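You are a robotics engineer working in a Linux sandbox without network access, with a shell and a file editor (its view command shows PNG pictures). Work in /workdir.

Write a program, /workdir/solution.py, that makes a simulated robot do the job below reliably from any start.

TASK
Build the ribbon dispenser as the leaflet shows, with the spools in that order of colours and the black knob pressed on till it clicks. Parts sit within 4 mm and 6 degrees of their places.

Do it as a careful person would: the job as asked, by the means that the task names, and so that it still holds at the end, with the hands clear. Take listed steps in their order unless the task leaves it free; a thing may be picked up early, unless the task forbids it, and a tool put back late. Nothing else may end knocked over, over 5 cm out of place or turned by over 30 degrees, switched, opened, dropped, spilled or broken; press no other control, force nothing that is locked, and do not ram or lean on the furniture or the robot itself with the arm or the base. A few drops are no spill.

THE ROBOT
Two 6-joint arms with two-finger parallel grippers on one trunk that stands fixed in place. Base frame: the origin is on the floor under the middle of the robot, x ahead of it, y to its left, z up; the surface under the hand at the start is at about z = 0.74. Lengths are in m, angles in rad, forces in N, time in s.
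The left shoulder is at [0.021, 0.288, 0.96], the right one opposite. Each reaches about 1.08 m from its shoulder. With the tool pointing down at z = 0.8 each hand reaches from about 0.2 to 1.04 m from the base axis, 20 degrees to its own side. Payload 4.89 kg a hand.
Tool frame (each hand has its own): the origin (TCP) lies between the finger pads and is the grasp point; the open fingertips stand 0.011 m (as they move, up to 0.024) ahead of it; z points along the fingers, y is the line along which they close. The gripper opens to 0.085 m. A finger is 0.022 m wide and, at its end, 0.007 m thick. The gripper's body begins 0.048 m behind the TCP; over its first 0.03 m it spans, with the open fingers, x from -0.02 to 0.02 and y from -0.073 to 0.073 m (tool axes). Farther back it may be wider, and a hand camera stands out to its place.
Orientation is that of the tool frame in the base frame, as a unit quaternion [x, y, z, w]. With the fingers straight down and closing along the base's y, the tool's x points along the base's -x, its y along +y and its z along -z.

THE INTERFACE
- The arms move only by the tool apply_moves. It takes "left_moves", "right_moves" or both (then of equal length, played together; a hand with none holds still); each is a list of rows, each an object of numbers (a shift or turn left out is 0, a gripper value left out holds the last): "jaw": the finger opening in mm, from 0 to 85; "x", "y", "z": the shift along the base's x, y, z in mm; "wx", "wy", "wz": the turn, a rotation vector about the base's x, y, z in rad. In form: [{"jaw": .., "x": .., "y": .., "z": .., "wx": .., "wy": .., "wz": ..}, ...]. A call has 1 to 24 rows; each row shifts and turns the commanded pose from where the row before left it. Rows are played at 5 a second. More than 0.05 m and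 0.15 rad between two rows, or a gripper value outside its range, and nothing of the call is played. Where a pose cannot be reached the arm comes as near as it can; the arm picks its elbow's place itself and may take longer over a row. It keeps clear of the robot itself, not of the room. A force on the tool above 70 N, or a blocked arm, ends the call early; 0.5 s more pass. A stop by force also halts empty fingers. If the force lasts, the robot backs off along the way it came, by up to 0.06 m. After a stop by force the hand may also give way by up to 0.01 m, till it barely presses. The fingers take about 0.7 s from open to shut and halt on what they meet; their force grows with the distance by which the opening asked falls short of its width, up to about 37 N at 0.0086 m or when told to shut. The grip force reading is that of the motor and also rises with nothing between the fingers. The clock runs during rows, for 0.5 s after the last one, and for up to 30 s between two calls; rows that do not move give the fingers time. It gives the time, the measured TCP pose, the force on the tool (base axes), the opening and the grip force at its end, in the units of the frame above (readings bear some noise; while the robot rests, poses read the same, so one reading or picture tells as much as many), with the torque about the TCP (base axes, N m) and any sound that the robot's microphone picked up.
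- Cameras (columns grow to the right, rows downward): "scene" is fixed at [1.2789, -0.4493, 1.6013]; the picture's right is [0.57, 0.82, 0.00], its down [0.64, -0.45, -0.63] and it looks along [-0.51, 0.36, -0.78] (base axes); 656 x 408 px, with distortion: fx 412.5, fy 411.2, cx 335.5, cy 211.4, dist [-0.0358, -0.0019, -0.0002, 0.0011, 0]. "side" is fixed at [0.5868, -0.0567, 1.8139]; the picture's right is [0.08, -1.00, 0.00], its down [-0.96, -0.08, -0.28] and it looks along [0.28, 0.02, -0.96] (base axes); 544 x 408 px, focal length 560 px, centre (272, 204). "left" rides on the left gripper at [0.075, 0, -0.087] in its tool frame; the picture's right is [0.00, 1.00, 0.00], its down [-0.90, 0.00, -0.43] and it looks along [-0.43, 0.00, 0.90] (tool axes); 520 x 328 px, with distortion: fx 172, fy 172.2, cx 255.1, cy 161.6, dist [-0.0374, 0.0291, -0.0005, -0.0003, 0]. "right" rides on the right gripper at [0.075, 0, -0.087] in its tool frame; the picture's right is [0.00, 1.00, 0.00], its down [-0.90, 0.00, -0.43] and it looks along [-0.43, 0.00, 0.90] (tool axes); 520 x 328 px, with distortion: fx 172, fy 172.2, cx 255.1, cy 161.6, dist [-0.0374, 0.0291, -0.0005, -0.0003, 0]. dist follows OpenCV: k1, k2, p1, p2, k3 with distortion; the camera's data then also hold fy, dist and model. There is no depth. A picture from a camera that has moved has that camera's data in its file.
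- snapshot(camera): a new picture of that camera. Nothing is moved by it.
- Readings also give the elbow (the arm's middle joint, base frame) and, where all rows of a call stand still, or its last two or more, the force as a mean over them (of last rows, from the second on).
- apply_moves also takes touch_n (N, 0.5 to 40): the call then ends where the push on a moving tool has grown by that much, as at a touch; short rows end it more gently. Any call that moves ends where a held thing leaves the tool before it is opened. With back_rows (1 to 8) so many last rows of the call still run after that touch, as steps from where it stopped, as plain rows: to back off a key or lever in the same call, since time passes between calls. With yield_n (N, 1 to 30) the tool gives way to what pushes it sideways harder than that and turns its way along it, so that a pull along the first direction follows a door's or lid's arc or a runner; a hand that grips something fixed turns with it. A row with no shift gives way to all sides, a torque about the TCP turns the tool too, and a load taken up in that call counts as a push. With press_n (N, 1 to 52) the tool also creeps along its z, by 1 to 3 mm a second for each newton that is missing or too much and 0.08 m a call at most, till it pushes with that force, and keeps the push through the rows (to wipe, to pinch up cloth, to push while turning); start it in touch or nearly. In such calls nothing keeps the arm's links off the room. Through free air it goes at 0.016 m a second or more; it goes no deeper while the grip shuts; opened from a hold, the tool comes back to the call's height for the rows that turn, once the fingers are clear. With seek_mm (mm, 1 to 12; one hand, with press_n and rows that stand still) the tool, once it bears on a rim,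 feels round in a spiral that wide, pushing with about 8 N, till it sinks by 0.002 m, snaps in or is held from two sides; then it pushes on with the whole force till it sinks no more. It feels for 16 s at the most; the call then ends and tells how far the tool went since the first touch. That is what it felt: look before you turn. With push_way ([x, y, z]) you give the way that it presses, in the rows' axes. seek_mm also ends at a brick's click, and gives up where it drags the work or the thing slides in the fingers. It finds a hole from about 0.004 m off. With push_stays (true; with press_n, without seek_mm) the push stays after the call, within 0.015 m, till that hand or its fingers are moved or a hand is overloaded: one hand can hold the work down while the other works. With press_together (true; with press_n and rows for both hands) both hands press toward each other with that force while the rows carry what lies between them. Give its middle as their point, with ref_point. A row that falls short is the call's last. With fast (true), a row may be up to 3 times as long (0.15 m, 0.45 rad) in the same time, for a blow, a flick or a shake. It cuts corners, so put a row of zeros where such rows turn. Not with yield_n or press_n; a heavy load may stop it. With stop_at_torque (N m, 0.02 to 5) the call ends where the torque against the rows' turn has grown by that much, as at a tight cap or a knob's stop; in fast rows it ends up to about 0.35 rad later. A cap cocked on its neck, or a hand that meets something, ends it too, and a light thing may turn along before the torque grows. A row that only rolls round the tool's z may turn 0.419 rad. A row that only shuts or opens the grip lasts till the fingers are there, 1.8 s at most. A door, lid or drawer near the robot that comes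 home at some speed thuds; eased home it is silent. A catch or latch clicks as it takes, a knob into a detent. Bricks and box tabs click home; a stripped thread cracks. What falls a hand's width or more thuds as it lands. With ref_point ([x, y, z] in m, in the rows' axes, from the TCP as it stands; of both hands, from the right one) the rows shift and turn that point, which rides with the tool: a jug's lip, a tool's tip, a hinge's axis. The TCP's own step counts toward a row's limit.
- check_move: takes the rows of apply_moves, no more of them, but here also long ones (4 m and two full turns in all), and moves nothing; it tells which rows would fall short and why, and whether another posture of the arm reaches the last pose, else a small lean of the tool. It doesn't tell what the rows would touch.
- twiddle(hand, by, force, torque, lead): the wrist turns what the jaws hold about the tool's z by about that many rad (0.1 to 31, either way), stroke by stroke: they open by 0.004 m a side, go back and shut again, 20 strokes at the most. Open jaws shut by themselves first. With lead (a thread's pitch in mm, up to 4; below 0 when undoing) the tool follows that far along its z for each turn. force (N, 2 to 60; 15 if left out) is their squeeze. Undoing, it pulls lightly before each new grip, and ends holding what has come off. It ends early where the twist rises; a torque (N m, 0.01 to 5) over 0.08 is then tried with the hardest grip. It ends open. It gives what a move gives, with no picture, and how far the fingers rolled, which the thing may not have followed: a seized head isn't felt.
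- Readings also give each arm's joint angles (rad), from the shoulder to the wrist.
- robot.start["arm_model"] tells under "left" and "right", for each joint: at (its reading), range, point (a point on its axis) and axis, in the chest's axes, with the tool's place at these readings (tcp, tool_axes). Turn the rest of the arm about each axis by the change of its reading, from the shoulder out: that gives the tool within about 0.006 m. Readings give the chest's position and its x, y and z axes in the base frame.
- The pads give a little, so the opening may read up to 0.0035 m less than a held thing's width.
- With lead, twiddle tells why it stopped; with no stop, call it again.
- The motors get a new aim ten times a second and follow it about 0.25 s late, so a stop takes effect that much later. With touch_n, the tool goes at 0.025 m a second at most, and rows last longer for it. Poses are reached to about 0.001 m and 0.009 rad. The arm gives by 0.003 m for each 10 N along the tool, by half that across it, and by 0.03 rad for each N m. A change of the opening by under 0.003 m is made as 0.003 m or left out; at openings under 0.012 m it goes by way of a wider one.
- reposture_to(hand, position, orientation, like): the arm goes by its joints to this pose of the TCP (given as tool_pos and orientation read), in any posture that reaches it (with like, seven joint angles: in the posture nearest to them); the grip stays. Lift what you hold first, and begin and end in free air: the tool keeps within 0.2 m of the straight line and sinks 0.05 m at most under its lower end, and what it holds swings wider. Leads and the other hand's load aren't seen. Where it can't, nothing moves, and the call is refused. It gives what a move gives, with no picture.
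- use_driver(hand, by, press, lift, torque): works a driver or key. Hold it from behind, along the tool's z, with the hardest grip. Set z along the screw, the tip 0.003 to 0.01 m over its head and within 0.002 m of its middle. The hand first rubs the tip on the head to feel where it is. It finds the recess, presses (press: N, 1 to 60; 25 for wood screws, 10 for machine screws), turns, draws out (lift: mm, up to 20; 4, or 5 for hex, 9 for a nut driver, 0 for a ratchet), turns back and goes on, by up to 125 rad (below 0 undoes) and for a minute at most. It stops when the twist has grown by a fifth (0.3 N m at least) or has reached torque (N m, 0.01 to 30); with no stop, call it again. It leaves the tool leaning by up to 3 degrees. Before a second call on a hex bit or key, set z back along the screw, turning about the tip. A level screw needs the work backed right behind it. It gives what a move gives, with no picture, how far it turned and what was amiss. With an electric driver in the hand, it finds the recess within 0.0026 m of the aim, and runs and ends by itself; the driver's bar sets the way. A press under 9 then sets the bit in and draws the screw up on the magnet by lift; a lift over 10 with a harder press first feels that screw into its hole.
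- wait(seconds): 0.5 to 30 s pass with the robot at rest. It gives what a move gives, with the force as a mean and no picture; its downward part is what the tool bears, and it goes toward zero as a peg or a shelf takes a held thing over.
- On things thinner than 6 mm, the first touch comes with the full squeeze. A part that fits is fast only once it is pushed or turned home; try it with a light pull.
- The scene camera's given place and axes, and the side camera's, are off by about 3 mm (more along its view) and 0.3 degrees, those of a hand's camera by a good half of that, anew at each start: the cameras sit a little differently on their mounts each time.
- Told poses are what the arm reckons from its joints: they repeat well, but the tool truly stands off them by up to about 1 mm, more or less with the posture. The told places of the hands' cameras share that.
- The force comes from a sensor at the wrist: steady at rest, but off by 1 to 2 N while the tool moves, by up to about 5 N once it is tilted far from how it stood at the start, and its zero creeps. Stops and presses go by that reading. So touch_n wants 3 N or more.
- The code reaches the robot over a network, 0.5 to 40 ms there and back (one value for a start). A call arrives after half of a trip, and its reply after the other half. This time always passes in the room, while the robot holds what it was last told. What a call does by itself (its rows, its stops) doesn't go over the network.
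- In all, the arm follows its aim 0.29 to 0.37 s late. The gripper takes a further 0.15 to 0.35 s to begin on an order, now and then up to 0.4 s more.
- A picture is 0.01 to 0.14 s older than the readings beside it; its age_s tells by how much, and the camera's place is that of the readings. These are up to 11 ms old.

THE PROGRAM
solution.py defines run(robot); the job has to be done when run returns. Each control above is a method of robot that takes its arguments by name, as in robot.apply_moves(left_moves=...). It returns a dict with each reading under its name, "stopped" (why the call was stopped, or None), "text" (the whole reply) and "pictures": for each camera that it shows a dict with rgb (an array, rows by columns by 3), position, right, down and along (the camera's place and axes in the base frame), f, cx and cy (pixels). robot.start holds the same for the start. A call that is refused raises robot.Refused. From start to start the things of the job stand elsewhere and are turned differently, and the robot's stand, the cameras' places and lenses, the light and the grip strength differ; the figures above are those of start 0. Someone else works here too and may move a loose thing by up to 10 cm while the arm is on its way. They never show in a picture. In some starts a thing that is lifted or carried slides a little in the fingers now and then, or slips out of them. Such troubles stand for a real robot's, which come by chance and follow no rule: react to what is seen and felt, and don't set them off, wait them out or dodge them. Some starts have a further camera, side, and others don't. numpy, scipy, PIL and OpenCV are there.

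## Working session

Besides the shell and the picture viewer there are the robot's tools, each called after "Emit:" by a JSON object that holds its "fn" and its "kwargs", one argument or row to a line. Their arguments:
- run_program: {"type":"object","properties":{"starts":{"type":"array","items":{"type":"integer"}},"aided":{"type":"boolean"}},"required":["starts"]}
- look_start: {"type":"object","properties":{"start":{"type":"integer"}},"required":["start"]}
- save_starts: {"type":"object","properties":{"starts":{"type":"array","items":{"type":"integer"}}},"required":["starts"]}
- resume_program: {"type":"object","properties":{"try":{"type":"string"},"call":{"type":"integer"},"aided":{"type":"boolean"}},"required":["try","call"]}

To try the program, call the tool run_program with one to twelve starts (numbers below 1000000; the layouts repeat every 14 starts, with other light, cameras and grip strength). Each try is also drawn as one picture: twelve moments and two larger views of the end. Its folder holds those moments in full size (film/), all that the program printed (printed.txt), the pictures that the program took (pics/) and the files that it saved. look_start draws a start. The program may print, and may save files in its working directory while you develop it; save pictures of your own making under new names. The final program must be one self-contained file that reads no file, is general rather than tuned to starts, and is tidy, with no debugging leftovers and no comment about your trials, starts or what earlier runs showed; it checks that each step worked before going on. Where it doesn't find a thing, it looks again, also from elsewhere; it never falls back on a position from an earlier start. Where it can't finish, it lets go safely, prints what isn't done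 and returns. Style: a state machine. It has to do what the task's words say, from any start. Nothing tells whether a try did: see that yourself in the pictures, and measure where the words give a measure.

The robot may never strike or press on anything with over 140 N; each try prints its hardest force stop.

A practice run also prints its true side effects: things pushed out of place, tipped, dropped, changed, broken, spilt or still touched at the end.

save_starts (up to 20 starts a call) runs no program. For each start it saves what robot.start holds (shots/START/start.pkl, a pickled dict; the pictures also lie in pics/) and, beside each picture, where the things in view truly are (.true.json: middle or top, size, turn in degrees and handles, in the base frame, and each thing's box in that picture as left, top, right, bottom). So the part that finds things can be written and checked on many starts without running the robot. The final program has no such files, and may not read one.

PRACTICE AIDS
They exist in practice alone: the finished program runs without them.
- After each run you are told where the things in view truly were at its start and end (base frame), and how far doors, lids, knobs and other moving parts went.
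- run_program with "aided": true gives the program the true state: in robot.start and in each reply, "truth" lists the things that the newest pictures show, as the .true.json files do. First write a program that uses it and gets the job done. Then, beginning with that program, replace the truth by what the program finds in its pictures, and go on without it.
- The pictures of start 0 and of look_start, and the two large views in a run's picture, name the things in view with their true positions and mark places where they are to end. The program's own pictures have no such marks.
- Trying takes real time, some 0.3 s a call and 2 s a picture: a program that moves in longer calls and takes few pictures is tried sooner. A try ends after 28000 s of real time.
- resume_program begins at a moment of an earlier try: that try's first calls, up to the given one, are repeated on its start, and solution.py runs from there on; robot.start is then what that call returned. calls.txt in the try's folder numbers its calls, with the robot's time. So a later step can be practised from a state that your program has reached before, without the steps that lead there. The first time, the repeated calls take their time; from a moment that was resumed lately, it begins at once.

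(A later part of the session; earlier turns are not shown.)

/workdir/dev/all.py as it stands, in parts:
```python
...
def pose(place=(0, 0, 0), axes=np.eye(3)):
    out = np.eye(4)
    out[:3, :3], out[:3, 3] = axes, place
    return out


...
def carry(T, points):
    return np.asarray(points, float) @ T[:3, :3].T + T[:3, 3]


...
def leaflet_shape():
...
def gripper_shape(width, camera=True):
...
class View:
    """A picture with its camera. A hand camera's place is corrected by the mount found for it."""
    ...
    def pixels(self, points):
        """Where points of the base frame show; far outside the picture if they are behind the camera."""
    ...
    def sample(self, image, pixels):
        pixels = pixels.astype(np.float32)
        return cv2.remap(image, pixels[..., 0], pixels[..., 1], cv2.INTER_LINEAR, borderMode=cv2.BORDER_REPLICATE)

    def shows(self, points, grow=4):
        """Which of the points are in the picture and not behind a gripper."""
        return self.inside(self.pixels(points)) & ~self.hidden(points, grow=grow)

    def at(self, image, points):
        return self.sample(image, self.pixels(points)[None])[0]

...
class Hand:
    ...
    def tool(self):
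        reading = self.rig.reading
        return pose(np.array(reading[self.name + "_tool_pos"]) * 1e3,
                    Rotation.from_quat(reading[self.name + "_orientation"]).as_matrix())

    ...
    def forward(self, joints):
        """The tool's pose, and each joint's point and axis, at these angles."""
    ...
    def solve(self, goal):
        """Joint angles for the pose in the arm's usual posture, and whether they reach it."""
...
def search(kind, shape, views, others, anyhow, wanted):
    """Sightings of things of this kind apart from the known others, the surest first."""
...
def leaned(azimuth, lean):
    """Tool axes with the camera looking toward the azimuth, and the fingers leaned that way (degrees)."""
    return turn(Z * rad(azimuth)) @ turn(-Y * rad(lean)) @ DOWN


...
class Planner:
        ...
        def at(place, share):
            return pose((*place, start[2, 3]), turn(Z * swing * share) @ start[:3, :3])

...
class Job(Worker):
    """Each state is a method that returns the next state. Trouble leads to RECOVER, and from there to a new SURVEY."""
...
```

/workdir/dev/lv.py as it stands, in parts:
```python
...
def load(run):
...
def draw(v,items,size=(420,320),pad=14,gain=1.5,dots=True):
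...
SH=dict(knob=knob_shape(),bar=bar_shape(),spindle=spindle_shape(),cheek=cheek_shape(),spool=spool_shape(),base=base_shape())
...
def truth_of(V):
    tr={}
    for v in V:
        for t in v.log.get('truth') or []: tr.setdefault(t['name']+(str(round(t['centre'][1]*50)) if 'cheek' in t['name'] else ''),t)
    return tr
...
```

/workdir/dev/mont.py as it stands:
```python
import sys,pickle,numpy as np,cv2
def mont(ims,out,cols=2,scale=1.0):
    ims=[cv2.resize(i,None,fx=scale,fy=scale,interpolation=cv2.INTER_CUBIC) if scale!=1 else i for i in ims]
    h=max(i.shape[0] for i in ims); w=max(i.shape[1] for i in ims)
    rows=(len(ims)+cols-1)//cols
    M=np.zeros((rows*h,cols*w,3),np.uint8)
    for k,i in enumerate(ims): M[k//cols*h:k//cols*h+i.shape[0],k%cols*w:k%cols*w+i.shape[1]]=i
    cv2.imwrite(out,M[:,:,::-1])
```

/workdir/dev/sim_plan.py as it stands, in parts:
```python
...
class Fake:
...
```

```bash
cd /workdir/runs; grep -v "settle\|base s0" 009_start1/notes.txt | cut -c1-150 | sed -n 1,100p
```

```text
0/0 == SURVEY base
17/8   found leaflet s0.68 w0.44 t0.9 n1159 at [1022.5  -37.8  742.8] v6
17/8 == NEXT base
17/8 == SET_BASE base
17/9 base path (765, 10) (765, 10) 21 17 0
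17/9 choose slide right cost 23
36/9 closed base 47.9 [-1.9  0.2  1.2] [0.1 0.7 0.3] lean 0
42/9 == NEXT base
42/9 == CALIBRATE base
56/10 calibrate s0.91 w0.87 n4726 at [766.3  11.1 759.6] v9 d [0.2 0.4 0.3] [-0.1 -0.  -0. ] [ 0.9  1.2 -0.4] [-2.5 -1.2  0.9]
72/11 calibrate s0.91 w0.88 n4744 at [765.9  10.8 759.3] v14 d [-0.3 -0.3 -0.3] [ 0.2  0.1 -0. ] [-1.3 -0.4 -1.1] [-5.1  3.   1.4]
72/11 == NEXT base
72/11 == READ_LEAFLET base
80/11 confirm leaflet s0.77 w0.57 t1.0 n755 at [1022.9  -38.6  743.1] v20 d [ 0.4 -0.8  0.3] [ 0.3 -0.2  0.4]
80/11 bands [35.7 55.5] [-77.5   2.4] [  22.3 -104.1] [48.3 15.6] [100.   -0.8]
80/11 == NEXT base
80/11 == SURVEY left cheek
98/15   found spool s0.82 w0.82 t0.9 n806 at [788.6 177.9 756.4] v27
98/15   found spool s0.93 w0.89 t0.9 n704 at [880.2 397.4 758. ] v27
98/15   found spool s0.97 w0.96 t0.9 n589 at [759.  274.2 757.4] v27
98/15   found spool s0.94 w0.91 t0.9 n575 at [759.5 358.2 757.4] v27
98/15   found spool s0.80 w0.50 t0.9 n552 at [888.1 254.9 758.6] v27
98/15 colours [3 0 1 2 4] [ 8.9  7.4 26.1 11.3 17.1]
98/32   found cheek s0.85 w0.85 t1.0 n839 at [ 850.1 -231.7  759.9] v27
98/32   found cheek s0.84 w0.78 t1.0 n848 at [ 848.4 -171.8  760.3] v27
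98/32   found cheek s0.60 w0.39 t0.8 n279 at [ 712.5 -240.6  787.9] v27
98/35   found spindle s0.86 w0.61 t1.0 n581 at [ 770.6 -254.   759.7] v27
98/35   found spindle s0.58 w0.46 t0.9 n397 at [ 716.2 -250.4  757.4] v27
98/40   found bar s0.70 w0.58 t1.0 n458 at [ 715.9 -255.5  760.3] v27
98/45   found knob s0.77 w0.72 t1.0 n496 at [ 981.3 -303.3  750.1] v27
98/46 == NEXT left cheek
98/46 == INSPECT left cheek
134/46 confirm left cheek s0.86 w0.82 t1.0 n517 at [ 850.1 -232.6  758.7] v30 d [ 0.  -0.9 -1.2] [-0.4  0.4  0.2]
134/46 confirm right cheek s0.93 w0.87 t1.0 n546 at [ 848.5 -172.5  759.1] v30 d [ 0.1 -0.6 -1.3] [-0.8  0.2 -0.3]
134/46 confirm spindle s0.90 w0.42 t1.0 n513 at [ 769.5 -253.4  759.3] v30 d [-1.   0.6 -0.4] [-0.9  3.1 -0. ]
134/47 confirm knob s0.86 w0.84 t1.0 n469 at [ 981.9 -304.   749.1] v30 d [ 0.6 -0.6 -1. ] [ 2.6  1.8 -5. ]
134/47 confirm guide bar s0.67 w0.67 t1.0 n200 at [ 715.5 -254.9  759. ] v30 d [-0.4  0.6 -1.3] [-1.8  5.6  0.4]
134/47 == TAKE left cheek
134/47 choose fit right cost 21
138/47 left cheek s0.94 w0.75 n195 at [ 850.1 -231.2  758.8] v31 d [-0.   1.4  0. ] [ 1.7 -0.   0.6]
140/47 left cheek s0.88 w0.73 n317 at [ 849.9 -231.2  758.8] v32 d [-0.2  0.   0. ] [0.3 0.2 0. ]
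145/47 closed left cheek 11.9 [ 0.  -1.5  0.3] [-0.6 -0.1  0.3] lean 2
146/47 == FIT left cheek
154/48 held left cheek s0.72 w0.64 n182 at [767.5  84.2 785.8] v34 d [ 0.9  0.1 -4.4] [-0.2 -1.6 -0.3]
162/48 held left cheek s0.76 w0.72 n192 at [767.   80.4 777.1] v36 d [-0.3 -0.3  0. ] [-0.2  0.5 -0. ]
169/48 over [ 0.2  0.2 18.6] [ 2.8 -2.   0.3]
170/48 push 8 13.0 [-0.1 -0.4 13. ] [-0.7 -0.7  1.2]
173/48 push 10 0.7 [ 0.  -0.3  0.7] [ 0.  -0.1  0.5]
175/48 == CHECK left cheek
175/49 confirm left cheek s0.84 w0.78 t1.0 n288 at [767.3  80.8 759.2] v38 d [ 0.5 -0.1  0.1] [-0.2 -1.1  0. ]
175/49 == NEXT left cheek
175/49 == INSPECT right cheek
185/49 confirm left cheek s0.90 w0.84 t1.0 n82 at [766.8  84.4 760.5] v41 d [ 1.   2.8 -0.1] [ 2.  -0.7 -0.3]
185/50 confirm right cheek s0.84 w0.73 t1.0 n507 at [ 848.  -171.6  758.9] v41 d [-0.5  0.8 -0.1] [0.4 0.1 0.3]
185/50 confirm spindle s0.89 w0.59 t1.0 n402 at [ 769.4 -253.8  759.1] v41 d [-0.1 -0.4 -0.2] [0.3 4.4 0.2]
185/50 confirm knob s0.82 w0.66 t1.0 n398 at [ 981.  -303.8  749.4] v41 d [-0.9  0.1  0.3] [-0.1  0.7  4.1]
185/50 confirm guide bar s0.74 w0.66 t1.0 n222 at [ 715.5 -256.1  759.2] v41 d [ 0.  -1.2  0.2] [ 1.2  4.5 -0.3]
185/50 == TAKE right cheek
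185/50 choose fit right cost 21
189/50 right cheek s0.85 w0.58 n178 at [ 848.2 -172.6  759. ] v42 d [ 0.1 -1.   0. ] [-1.3 -0.6 -0.6]
191/51 right cheek s0.85 w0.75 n306 at [ 847.9 -172.6  759. ] v43 d [-0.2  0.1  0.1] [ 0.   0.3 -0.1]
196/51 closed right cheek 11.9 [-0.1  1.5  1.1] [ 0.   0.3 -0.5] lean 1
197/51 == FIT right cheek
202/51 held right cheek s0.83 w0.74 n214 at [766.4 -58.4 777.6] v45 d [  1.2   0.6 -12.3] [ 0.7 -1.9  0.3]
205/52 held right cheek s0.78 w0.71 n206 at [766.3 -59.1 777.5] v47 d [-0.1  0.   0. ] [0.4 0.1 0.2]
212/52 over [ 0.5 -0.8 17.9] [ 5.8 -2.4 -1.3]
213/52 push 8 13.3 [ 0.2 -0.4 13.3] [-0.3  0.9 -0.9]
215/52 push 10 1.9 [-0.3 -0.   1.9] [-1.2  1.2  1.6]
218/52 == CHECK right cheek
218/53 confirm left cheek s0.88 w0.84 t1.0 n322 at [767.   81.4 760.3] v49 d [0.1 0.  0.1] [-0.1 -0.6  0.2]
218/53 confirm right cheek s0.80 w0.64 t1.0 n315 at [766.3 -58.3 760.6] v49 d [-0.2  1.2  0.9] [ 1.7 -0.3  0.8]
218/53 == NEXT right cheek
218/53 == INSPECT spool 1
229/53 confirm left cheek s0.87 w0.84 t1.0 n131 at [767.7  78.9 760.2] v51 d [ 0.8 -2.4  0. ] [-0.8 -1.1  0.1]
229/53 confirm spool 1 s0.96 w0.92 t0.9 n683 at [759.4 358.  757. ] v52 d [-0.1 -0.1 -0.5] [-1.  -0.5 -0. ]
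229/53 confirm spool 2 s0.75 w0.66 t0.9 n394 at [788.7 175.5 754.9] v51 d [ 0.1 -2.4 -1.5] [0.4 2.3 0.4]
229/53 confirm spool 3 s0.92 w0.89 t0.8 n661 at [881.5 397.6 757.2] v52 d [ 1.4  0.2 -0.8] [-0.4 -1.  -0. ]
229/53 confirm spool 4 s0.95 w0.92 t0.9 n697 at [758.7 273.6 757.2] v52 d [-0.3 -0.7 -0.2] [-1.6 -0.3 -0. ]
229/53 confirm spool 5 s0.85 w0.82 t0.9 n614 at [889.8 253.4 755.9] v52 d [ 1.7 -1.5 -2.7] [-2.9  0.3  0.6]
229/53 == TAKE spool 1
229/54 choose hand over left cost 59
233/54 spool 1 s0.97 w0.95 n224 at [759.4 358.2 757.3] v53 d [0.  0.2 0.3] [0.1 0.9 0. ]
234/54 spool 1 s0.97 w0.94 n450 at [759.  358.3 757.9] v54 d [-0.4  0.1  0.6] [ 0.1 -0.1  0. ]
239/54 closed spool 1 51.8 [ 0.7 -0.3  0.2] [ 0.1 -0.2  0.8] lean 1
240/54 == HAND_OVER spool 1
251/55 held spool 1 s0.68 w0.67 n307 at [776.1 158.9 833.3] v56 d [-1.1 -1.1 -1.3] [ 0.1  0.2 -0.2]
258/55 closed spool 1 51.8 [ 1.9 -0.9  0.9] [-0.   0.4 -0.3] lean 35
260/55 == FIT spool 1
266/56 held spool 1 s0.85 w0.68 n338 at [783.9  60.  846.1] v58 d [ 0.1 -0.6 -0.3] [ 0.1 -0.   1.1]
273/57 held spool 1 s0.80 w0.75 n237 at [783.4  60.3 801.3] v60 d [ 0.1 -0.6  1.2] [-2.4  0.1 -0.2]
277/57 over [-0.1  0.2 15.3] [ 0.   1.2 -2.8]
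279/57 push 8 1.5 [-0.3 -0.5  1.5] [ 0.4 -0.1  2. ]
282/57 == CHECK spool 1
282/58 confirm left cheek s0.91 w0.87 t1.0 n243 at [767.1  80.9 760. ] v62 d [ 0.2 -0.   0.3] [-0.1 -0.6 -0.1]
282/58 confirm right cheek s0.84 w0.71 t1.0 n217 at [767.  -60.1 759.7] v62 d [ 0.7 -0.3  0.6] [ 0.1 -1.1  0.2]
282/58 confirm spool 1 s0.86 w0.78 t0.7 n229 at [783.8  64.5 783.3] v62 d [ 0.7  1.8 -2.6] [-0.4 -0.   0. ]
282/58 == NEXT spool 1
282/58 == INSPECT spool 1
293/58 confirm left cheek s0.76 w0.69 t0.9 n413 at [767.2  81.1 759.6] v65 d [ 0.2 -0.1  0.1] [-0.3 -0.7  0.2]
293/59 confirm right cheek s0.85 w0.78 t1.0 n374 at [766.5 -59.8 760.2] v65 d [ 0.2 -0.1  0.2] [ 0.  -0.4 -0.2]
```

```bash
cd /workdir/runs; grep -h -B1 "TROUBLE right hand" 009_start1/notes.txt 009_start0/notes.txt| cut -c1-260 | head -8; grep -n "blocked" 009_start1/calls.txt | cut -c1-300 | head -3; head -5 009_start1/calls.txt | cut -c1-300
```

```text
463/110    ! ['the right forearm leant on something, up to 74 N', 'hardest press of base, trunk or arm so far: 31 N', 'stops so far: 1', 'stopped in row 5 (right hand): the arm was blocked; the commanded pose is now the measured one']
465/110 TROUBLE right hand: stopped in row 5 (right hand): the arm was blocked; the commanded pose is now the measured one
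--
727/745    ! ['the right forearm leant on something, up to 38 N', 'hardest press of base, trunk or arm so far: 31 N', 'stops so far: 2', 'stopped in row 5 (right hand): the arm was blocked; the commanded pose is now the measured one']
728/745 TROUBLE right hand: stopped in row 5 (right hand): the arm was blocked; the commanded pose is now the measured one
--
580/1703    ! ['the right forearm leant on something, up to 37 N', 'stops so far: 1', 'stopped in row 4 (right hand): the arm was blocked; the commanded pose is now the measured one']
581/1703 TROUBLE right hand: stopped in row 4 (right hand): the arm was blocked; the commanded pose is now the measured one
1 1.4 s apply_moves
2 2.9 s apply_moves
3 2.9 s snapshot
4 5.3 s apply_moves
5 5.3 s snapshot
```

```bash
cd /workdir/dev
cat > /tmp/a.py <<'E'
exec(open('/workdir/dev/lv.py').read())
ims=[]
for k in (1,3):
    S=pickle.load(open('/workdir/shots/%d/start.pkl'%k,'rb'))
    for cam in ('scene','right'):
        v=View(S['pictures'][cam]); im=v.rgb.copy()
        for y in (-500,-600,-700,-800):
            P=v.pixels(np.array([(x,y,740) for x in range(600,1300,25)],float))
            for p in P: cv2.circle(im,tuple(np.round(p).astype(int)),1,(255,0,0) if y!=-600 else (0,255,255),-1)
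        ims.append(im)
mont(ims,'/workdir/v/a.png',2)
E
./py /tmp/a.py; grep -n "" ../runs/009_start1/calls.txt | awk '$2>455 && $2<468' | head; ls ../runs/009_start1/
```

```text
293:293 457.2 s apply_moves
294:294 457.2 s snapshot
295:295 459.9 s apply_moves
296:296 459.9 s snapshot
297:297 463.3 s apply_moves
298:298 464.8 s apply_moves
299:299 466.1 s apply_moves
calls.txt
film
film.png
log.pkl
notes.txt
pics
printed.txt
solution.py
```

View /workdir/v/a.png

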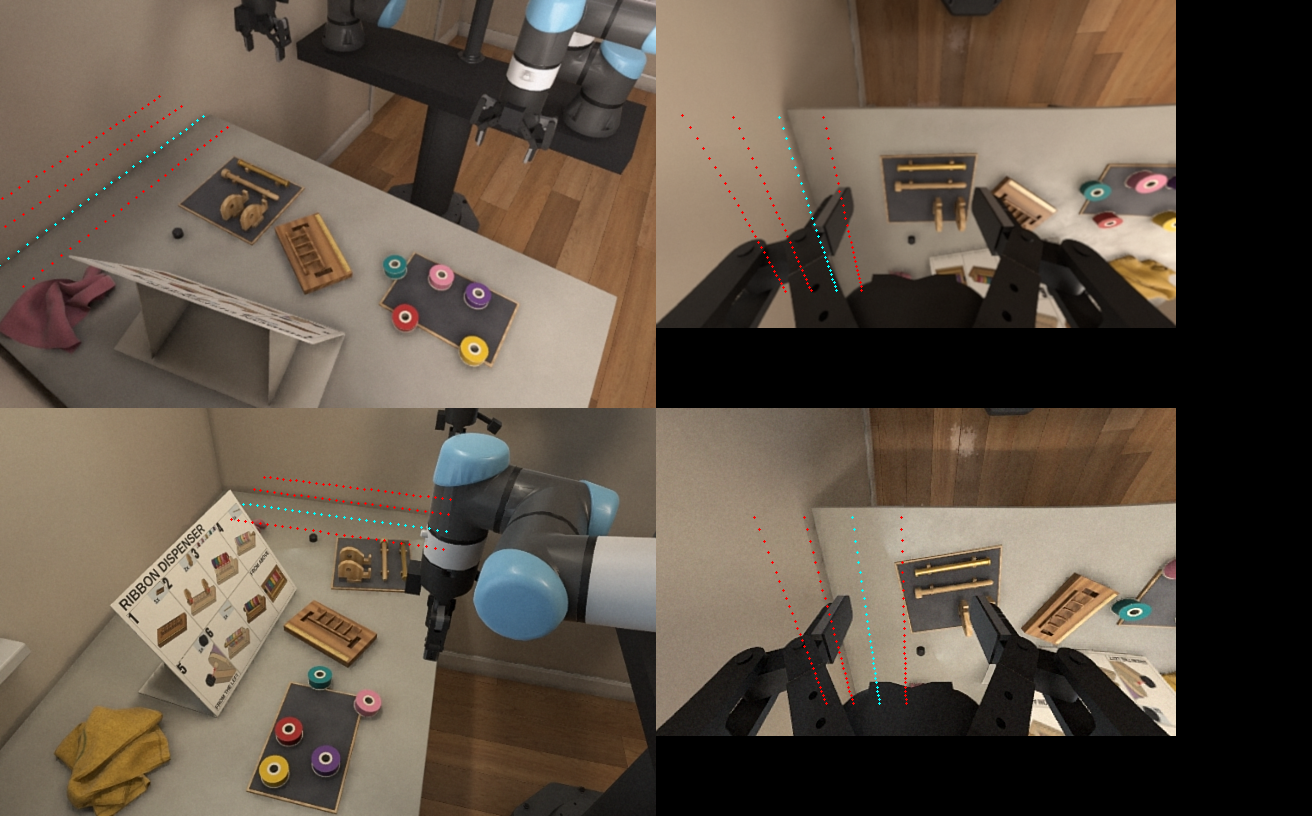

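```bash
cd /workdir/dev; grep -c leant ../runs/00[5789]*/notes.txt 2>/dev/null| tr '\n' ' '; grep -h leant ../runs/009_start{1,3,6,12}/notes.txt | cut -c1-130 | head; cat > /tmp/a.py <<'E'
exec(open('/workdir/dev/lv.py').read())
ims=[]
xs=np.arange(560,900,2.); ys=np.arange(-800,-400,2.)
G=np.stack(np.meshgrid(xs,ys,indexing='ij')+(np.full((len(xs),len(ys)),740.),),-1)
for k in range(14):
    S=pickle.load(open('/workdir/shots/%d/start.pkl'%k,'rb'))
    v=View(S['pictures']['right']); im=v.sample(v.rgb,v.pixels(G)); im=np.clip((im.astype(float)-60)*2,0,255).astype(np.uint8)
    for y in(-700,-600,-500): im[-8:,int((y+800)/2)]=(255,0,0)
    cv2.putText(im,str(k),(3,165),0,.5,(0,255,255)); ims.append(im)
mont(ims,'/workdir/v/a.png',5,1.2)
E
./py /tmp/a.py
```

```text
../runs/007_start1/notes.txt:0 ../runs/007_start2/notes.txt:0 ../runs/007_start3/notes.txt:0 ../runs/007_start4/notes.txt:0 ../runs/007_start5/notes.txt:0 ../runs/007_start6/notes.txt:0 ../runs/008_start5/notes.txt:0 ../runs/008_start6/notes.txt:0 ../runs/008_start7/notes.txt:0 ../runs/008_start8/notes.txt:0 ../runs/009_start0/notes.txt:3 ../runs/009_start1/notes.txt:4 ../runs/009_start11/notes.txt:4 ../runs/009_start12/notes.txt:3 ../runs/009_start3/notes.txt:0 ../runs/009_start6/notes.txt:4 463/110    ! ['the right forearm leant on something, up to 74 N', 'hardest press of base, trunk or arm so far: 31 N', 'stops so fa
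465/110    ! ['the right forearm leant on something, up to 16 N', 'hardest press of base, trunk or arm so far: 31 N', 'stops so fa
727/745    ! ['the right forearm leant on something, up to 38 N', 'hardest press of base, trunk or arm so far: 31 N', 'stops so fa
728/745    ! ['the right forearm leant on something, up to 10 N', 'hardest press of base, trunk or arm so far: 31 N', 'stops so fa
518/119    ! ['the right forearm leant on something, up to 28 N', 'stops so far: 1', 'stopped in row 5 (right hand): the arm was b
520/119    ! ['the right forearm leant on something, up to 10 N', 'stops so far: 1']
674/178    ! ['the right forearm leant on something, up to 38 N', 'stops so far: 2', 'stopped in row 5 (right hand): the arm was b
675/178    ! ['the right forearm leant on something, up to 14 N', 'stops so far: 2']
483/1076    ! ['the right forearm leant on something, up to 27 N', 'stops so far: 1', 'stopped in row 5 (right hand): the arm was 
485/1076    ! ['the right forearm leant on something, up to 11 N', 'stops so far: 1']
```

View /workdir/v/a.png

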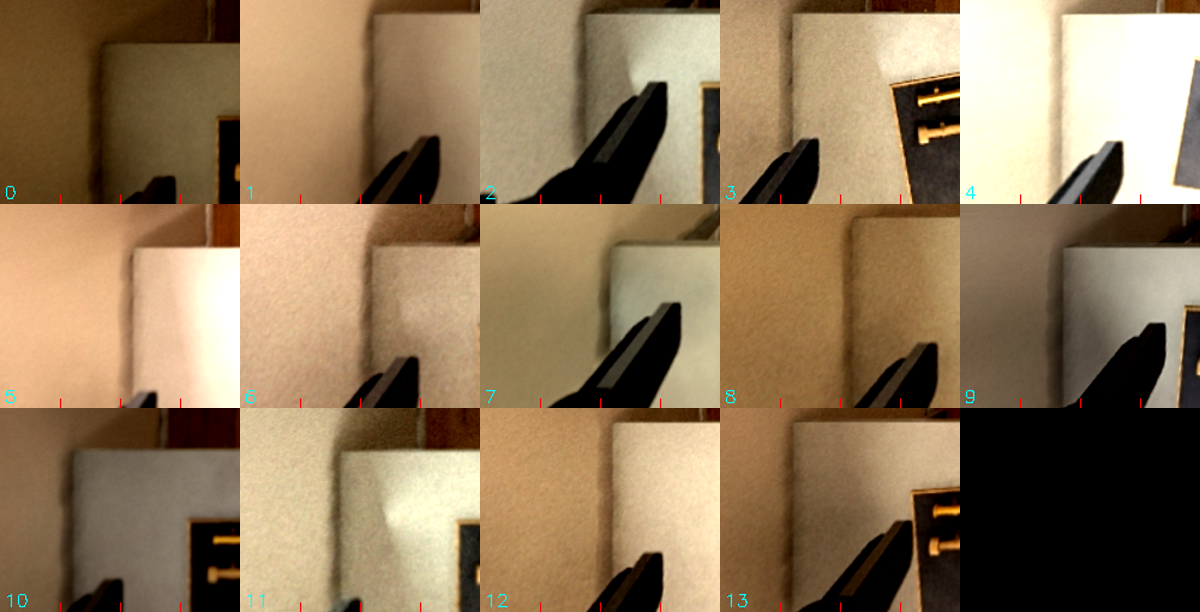

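```bash
cd /workdir/dev; cat > /tmp/a.py <<'E'
exec(open('/workdir/dev/sim_plan.py').read().split('def job_for')[0])
exec(open('/workdir/dev/lv.py').read().split("from mont")[1].split('\n',1)[1])
for k in range(14):
    r=Fake(); r.start=S=pickle.load(open('/workdir/shots/%d/start.pkl'%k,'rb')); job=Job(r)
    v=View(S['pictures']['right'],None,[(gripper_shape(85,False),job.right.tool)])
    ys=np.arange(-800,-480,2.)
    def prof(xs,z,ch):
        out=[]
        for y in ys:
            P=np.array([(x,y,z) for x in xs],float); P=P[v.shows(P)]
            out.append(np.median(v.at(v.colour,P)[:,ch]) if len(P)>2 else np.nan)
        return np.array(out)
    p=prof(range(650,800,6),740,2); d=p[4:]-p[:-4]; e=ys[2:-2][np.nanargmax(d)]; rest=np.where(abs(ys[2:-2]-e)>14,d,0)
    p=prof(range(150,380,10),0,0); d2=p[6:]-p[:-6]
    print(k,'edge',e,'%.2f next %.2f'%(np.nanmax(d),np.nanmax(rest)),'floor',ys[3:-3][np.nanargmax(d2)],'tool',job.right.tool[:3,3])
h=job.right
for s in ((750,-420,960,0,2),(900,-420,940,0,12),(760,-480,940,35,2),(910,-480,920,35,12),(640,-380,940,0,0)):
    T=pose(s[:3],leaned(*s[3:])); q,_=h.solve(T); print(s,h.forward(q)[1][1:].ravel())
print(h.pivots)
E
./py /tmp/a.py; grep -h -A3 "== SURVEY" ../runs/009_start0/notes.txt | grep -B2 leant | cut -c1-80 | head -4;  awk '$2>555 && $2<582' ../runs/009_start0/calls.txt | tr '\n' ' '
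```

```text
0 edge -630.0 0.10 next 0.06 floor -640.0 tool [ 656.  -330.9 1061.7]
1 edge -576.0 0.09 next 0.03 floor -582.0 tool [ 600.2 -304.  1042.2]
2 edge -554.0 0.12 next 0.11 floor -626.0 tool [ 519.7 -338.9 1026.8]
3 edge -678.0 0.18 next 0.04 floor -688.0 tool [ 622.4 -479.8 1014.4]
4 edge -630.0 0.14 next 0.05 floor -636.0 tool [ 639.7 -378.2  992.4]
5 edge -578.0 0.18 next 0.05 floor -584.0 tool [ 693.5 -373.9 1033.1]
6 edge -578.0 0.12 next 0.05 floor -586.0 tool [ 599.8 -310.3 1078.5]
7 edge -584.0 0.21 next 0.06 floor -586.0 tool [ 556.7 -304.3 1008.1]
8 edge -578.0 0.08 next 0.04 floor -586.0 tool [ 606.  -267.6 1039.8]
9 edge -628.0 0.14 next 0.05 floor -634.0 tool [ 604.6 -313.6  990.4]
10 edge -678.0 0.14 next 0.06 floor -684.0 tool [ 662.5 -429.9 1049.2]
11 edge -632.0 0.18 next 0.07 floor -640.0 tool [ 667.  -406.2 1071.7]
12 edge -578.0 0.17 next 0.07 floor -588.0 tool [ 619.  -337.2 1032.9]
13 edge -678.0 0.11 next 0.05 floor -684.0 tool [ 589.9 -327.   999.5]
(750, -420, 960, 0, 2) [  87.  -284.7  960.1  258.1 -452.6 1334.7  618.5 -524.9 1198.5  643.6 -400.4 1198.5  745.  -420.  1102. ]
(900, -420, 940, 0, 12) [  83.3 -284.   960.1  358.8 -464.4 1259.1  731.6 -528.5 1156.2  753.2 -403.4 1156.2  870.4 -420.  1079. ]
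(760, -480, 940, 35, 2) [  99.  -287.6  960.1  271.8 -475.2 1324.5  621.2 -578.4 1179.7  657.2 -456.6 1179.7  755.9 -482.9 1082. ]
(910, -480, 920, 35, 12) [  97.3 -287.2  960.1  372.4 -500.8 1236.7  738.9 -604.2 1143.4  773.4 -482.  1143.4  885.8 -497.  1059. ]
(640, -380, 940, 0, 0) [  82.4 -283.8  960.1  179.9 -432.7 1367.7  520.6 -489.  1182.   541.3 -363.7 1182.   640.  -380.  1082.1]
[[  59.9 -420.   960.1]
 [  70.7 -282.4  960.1]
 [ 115.  -417.3 1381.6]
 [ 480.1 -446.  1241.7]
 [ 490.1 -319.4 1241.7]
 [ 589.8 -327.2 1141.8]]
--
568/1703 == SURVEY left cheek
580/1703    ! ['the right forearm leant on something, up to 37 N', 'stops so far
302 568.2 s apply_moves 303 569.9 s apply_moves 304 569.9 s snapshot 305 572.2 s apply_moves 306 572.2 s snapshot 307 573.9 s apply_moves 308 573.9 s snapshot 309 577.3 s apply_moves 310 579.8 s apply_moves 311 579.8 s snapshot 312 581.0 s apply_moves 
```

```bash
cd /workdir/runs; grep -v "settle\|base s0" 009_start1/notes.txt | cut -c1-140 | sed -n '101,128p' | grep -v "cheek\|spindle\|knob\|guide"; echo; for k in 3 6 11 12 0; do grep -h "confirm spool 1\|found spool\|TROUBLE" 009_start$k/notes.txt | cut -c1-140 | grep -B3 -m1 "TROUBLE the spool"; done; grep -h "confirm left cheek" 009_start12/notes.txt | cut -c1-140 | tail -4
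```

```text
293/59 confirm spool 2 s0.80 w0.70 t0.8 n380 at [788.2 178.  755. ] v65 d [-0.5  2.4  0.1] [-0.3 -0.8 -0.2]
293/59 confirm spool 5 s0.88 w0.81 t1.0 n296 at [889.4 255.6 756. ] v65 d [-0.4  2.2  0.1] [ 1.1  0.1 -1.2]
293/59 TROUBLE the spool 1 is not where it was
293/59 == RECOVER spool 1
297/59 == SURVEY spool 1
310/60 confirm spool 2 s0.88 w0.87 t0.9 n637 at [788.4 177.6 755.6] v68 d [ 0.2 -0.4  0.7] [-0.   0.1  0. ]
310/60 confirm spool 3 s0.95 w0.89 t0.9 n470 at [880.  397.2 758.2] v67 d [-1.5 -0.4  1. ] [0.4 1.1 0.1]
310/61 confirm spool 4 s0.95 w0.89 t0.9 n569 at [758.9 274.1 758. ] v68 d [0.2 0.6 0.8] [1.4 0.5 0. ]
310/61 confirm spool 5 s0.90 w0.88 t0.9 n452 at [888.2 254.2 757.5] v67 d [-1.2 -1.4  1.5] [-1.1  1.   0.2]
310/75   found spool s0.62 w0.41 t0.9 n262 at [1074.6  364.4  769.9] v72
310/75   found spool s0.54 w0.37 t0.9 n399 at [782.3  60.  786.9] v72
310/75 == NEXT spool 1
310/75 == INSPECT spool 1
335/76 confirm spool 1 s0.58 w0.51 t0.8 n227 at [784.6  61.1 784.4] v75 d [ 2.4  1.1 -2.5] [ 1.6  0.7 -0.1]
335/76 confirm spool 2 s0.86 w0.79 t0.9 n414 at [788.4 178.2 754.7] v75 d [-0.   0.6 -0.9] [ 0.4 -0.4 -0.1]
335/76 confirm spool 5 s0.89 w0.81 t0.9 n287 at [889.2 255.4 756. ] v75 d [ 1.   1.3 -1.4] [ 1.1 -1.   0.3]
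335/76 == TAKE spool 1
335/76 choose fit left cost 42
340/76 spool 1 s0.73 w0.59 n67 at [783.3  60.9 784.4] v76 d [-1.3 -0.2  0. ] [ 0.6 -0.1 -2.3]
342/76 spool 1 s0.68 w0.54 n137 at [783.8  60.7 784.4] v77 d [ 0.5 -0.1  0. ] [ 1.  -0.1 -1.2]
349/76 closed spool 1 52.6 [-0.2  0.8  1.4] [-0.2  0.7  0.1] lean 21

223/56 confirm spool 1 s0.97 w0.94 t0.9 n693 at [759.5 245.1 756.7] v52 d [-0.4  0.2 -0.3] [-0.9 -0.6  0. ]
271/60 confirm spool 1 s0.82 w0.72 t0.6 n234 at [781.7 -46.  786.6] v62 d [-0.7  1.  -0.6] [ 0.3  0.  -0.1]
283/60 confirm spool 1 s0.79 w0.67 t0.3 n157 at [782.  -46.9 783.6] v65 d [-0.1 -0.1 -2.3] [ 2.4 -0.   0.2]
293/63 TROUBLE the spool 1 is not where it was
274/72 confirm spool 1 s0.88 w0.77 t0.7 n239 at [780.9  32.  782.9] v62 d [-0.6  0.7 -2.4] [-0.7  0.  -0.3]
339/75 confirm spool 1 s0.74 w0.61 t0.8 n160 at [781.2  30.1 784.3] v75 d [-1.2 -1.2 -0.7] [-1.8  0.   0.3]
407/80 confirm spool 1 s0.74 w0.60 t0.7 n161 at [780.9  31.1 785.3] v88 d [-0.9 -1.  -0.5] [-1.6  0.   0.3]
418/82 TROUBLE the spool 1 is not where it was
102/17   found spool s0.60 w0.45 t1.0 n628 at [911.6 171.2 759.6] v27
233/68 confirm spool 1 s0.94 w0.89 t0.9 n671 at [830.8 299.5 755.4] v52 d [-0.8  1.2  0.3] [0.1 0.2 0. ]
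277/71 confirm spool 1 s0.79 w0.71 t0.6 n249 at [783.8  23.3 784.8] v62 d [ 0.7  0.4 -0.9] [ 0.7  0.  -0.1]
288/72 TROUBLE the spool 1 is not where it was
92/15   found spool s0.88 w0.86 t0.9 n497 at [752.7 353.2 756.5] v27
239/52 confirm spool 1 s0.95 w0.91 t0.9 n677 at [752.6 353.4 756.2] v52 d [-0.2  0.2 -0.4] [-2.  -0.7 -0. ]
291/56 confirm spool 1 s0.75 w0.70 t0.6 n213 at [781.4  51.8 785.9] v62 d [-0.5  0.9 -0.4] [ 0.3 -0.  -0.3]
302/57 TROUBLE the spool 1 is not where it was
261/973 confirm spool 1 s0.90 w0.86 t0.9 n644 at [796.  322.6 756.3] v59 d [ 0.1  1.3 -0.9] [-0.7 -1.6  0. ]
314/977 confirm spool 1 s0.75 w0.71 t0.6 n240 at [782.1  19.4 783.8] v69 d [ 0.1  0.1 -0.4] [0.1 0.  0.3]
373/981 confirm spool 1 s0.75 w0.61 t0.6 n163 at [782.5  20.  783.6] v82 d [ 0.6  0.1 -0.6] [ 0.1 -0.  -0.4]
384/986 TROUBLE the spool 1 is not where it was
302/56 confirm left cheek s0.74 w0.60 t0.9 n383 at [766.8  68.9 758.1] v65 d [-0.2  0.1 -0.3] [ 0.3 -0.2  0. ]
322/58 confirm left cheek s0.58 w0.33 t0.8 n270 at [764.   64.7 761.7] v72 d [-2.6 -4.8  1.8] [-6.   3.2 -2. ]
358/455 confirm left cheek s0.30 w0.05 t0.8 n119 at [ 762.9 -253.1  799.3] v75 d [ 2.7 -2.4 -6.3] [8.4 1.4 3.7]
501/1076 confirm left cheek s0.31 w0.25 t0.9 n197 at [742.7   1.2 784. ] v96 d [-0.8  0.3  1.4] [ 1.6  1.3 -1.6]
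```

```bash
cd /workdir/dev; grep -B6 -A3 "TROUBLE the fingers met" ../runs/009_start11/notes.txt | cut -c1-150; cat > /tmp/a.py <<'E'
exec(open('/workdir/dev/lv.py').read())
V=load('009_start3'); ims=[]
T=[T for n,T,c in V[65].log['fits'] if n=='confirm spool 1'][0]
for i in (61,62,63,64,65):
    v=V[i]; ims.append(draw(v,[(SH['spool'],T)],(300,260),8,1.2)); c=v.at(v.colour,carry(T,SH['spool'].marks)); print(i,v.log['cam'],(c[:,:2]*100).round().astype(int).tolist())
V=load('009_start0'); L=leaflet_shape()
F=search('leaflet',L,V[:7],[],False,1); print([('%.2f %.2f %.2f'%(f.share,f.weakest,f.tint),f.count,f.pose[:3,3]) for f in F[:3]], [t['centre'] for t in truth_of(V).values() if t['name']=='leaflet'])
ims.append(draw(V[5],[(L,F[0].pose)],(300,260)))
mont(ims,'/workdir/v/a.png',3,1.4)
E
./py /tmp/a.py
```

```text
383/97 == TAKE spool 2
383/97 choose hand over left cost 63
386/97 spool 2 s0.99 w0.99 n229 at [910.4 170.7 755.8] v87 d [-0.1 -0.1  0.2] [-0.   0.7 -0. ]
388/97 spool 2 s0.52 w0.25 n245 at [910.3 170.8 756. ] v88 d [-0.1  0.1  0.2] [-0.1  0.1 -0. ]
389/97    settle [ 1.5 -0.3  0.9]
390/97    settle [ 0.3  0.4 -0.2]
391/97 TROUBLE the fingers met something on their way round the spool 2
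391/97 == RECOVER spool 2
395/97 == SURVEY spool 2
410/98 confirm base s0.64 w0.55 t0.9 n2100 at [765.2 -30.  759.9] v95 d [ 0.4 -0.6 -0.1] [-0.4  0.1 -0.3]
61 right [[-1, -2], [5, -6], [45, 69], [38, 64], [8, 17], [22, 46], [31, 53], [22, 41], [14, 24], [43, 69], [47, 72], [4, -7]]
62 left [[20, -27], [23, -33], [20, -28], [19, -28], [16, -25], [21, -4], [15, 26], [31, 50], [36, 50], [26, -3], [24, -35], [25, -36]]
63 left [[19, -33], [25, -37], [23, -31], [17, -28], [16, -19], [10, 6], [9, 16], [22, -12], [13, -16], [12, -12], [24, -35], [19, -30]]
64 left [[23, -36], [18, -24], [29, -43], [19, -29], [17, -27], [17, -15], [22, 13], [6, 12], [14, -13], [17, -28], [21, -29], [24, -34]]
65 left [[16, -26], [16, -23], [19, -31], [2, 2], [38, 63], [40, 67], [31, 54], [41, 66], [43, 68], [4, -3], [19, -32], [20, -33]]
[('0.13 0.12 0.93', 102, array([1132.6,  484.2,  741.4])), ('0.12 0.06 0.91', 108, array([1095.2,  489.9,  739.3])), ('0.10 0.07 0.93', 107, array([1155.1,  483.9,  739.5]))] [[1.153, -0.032, 0.873]]
```

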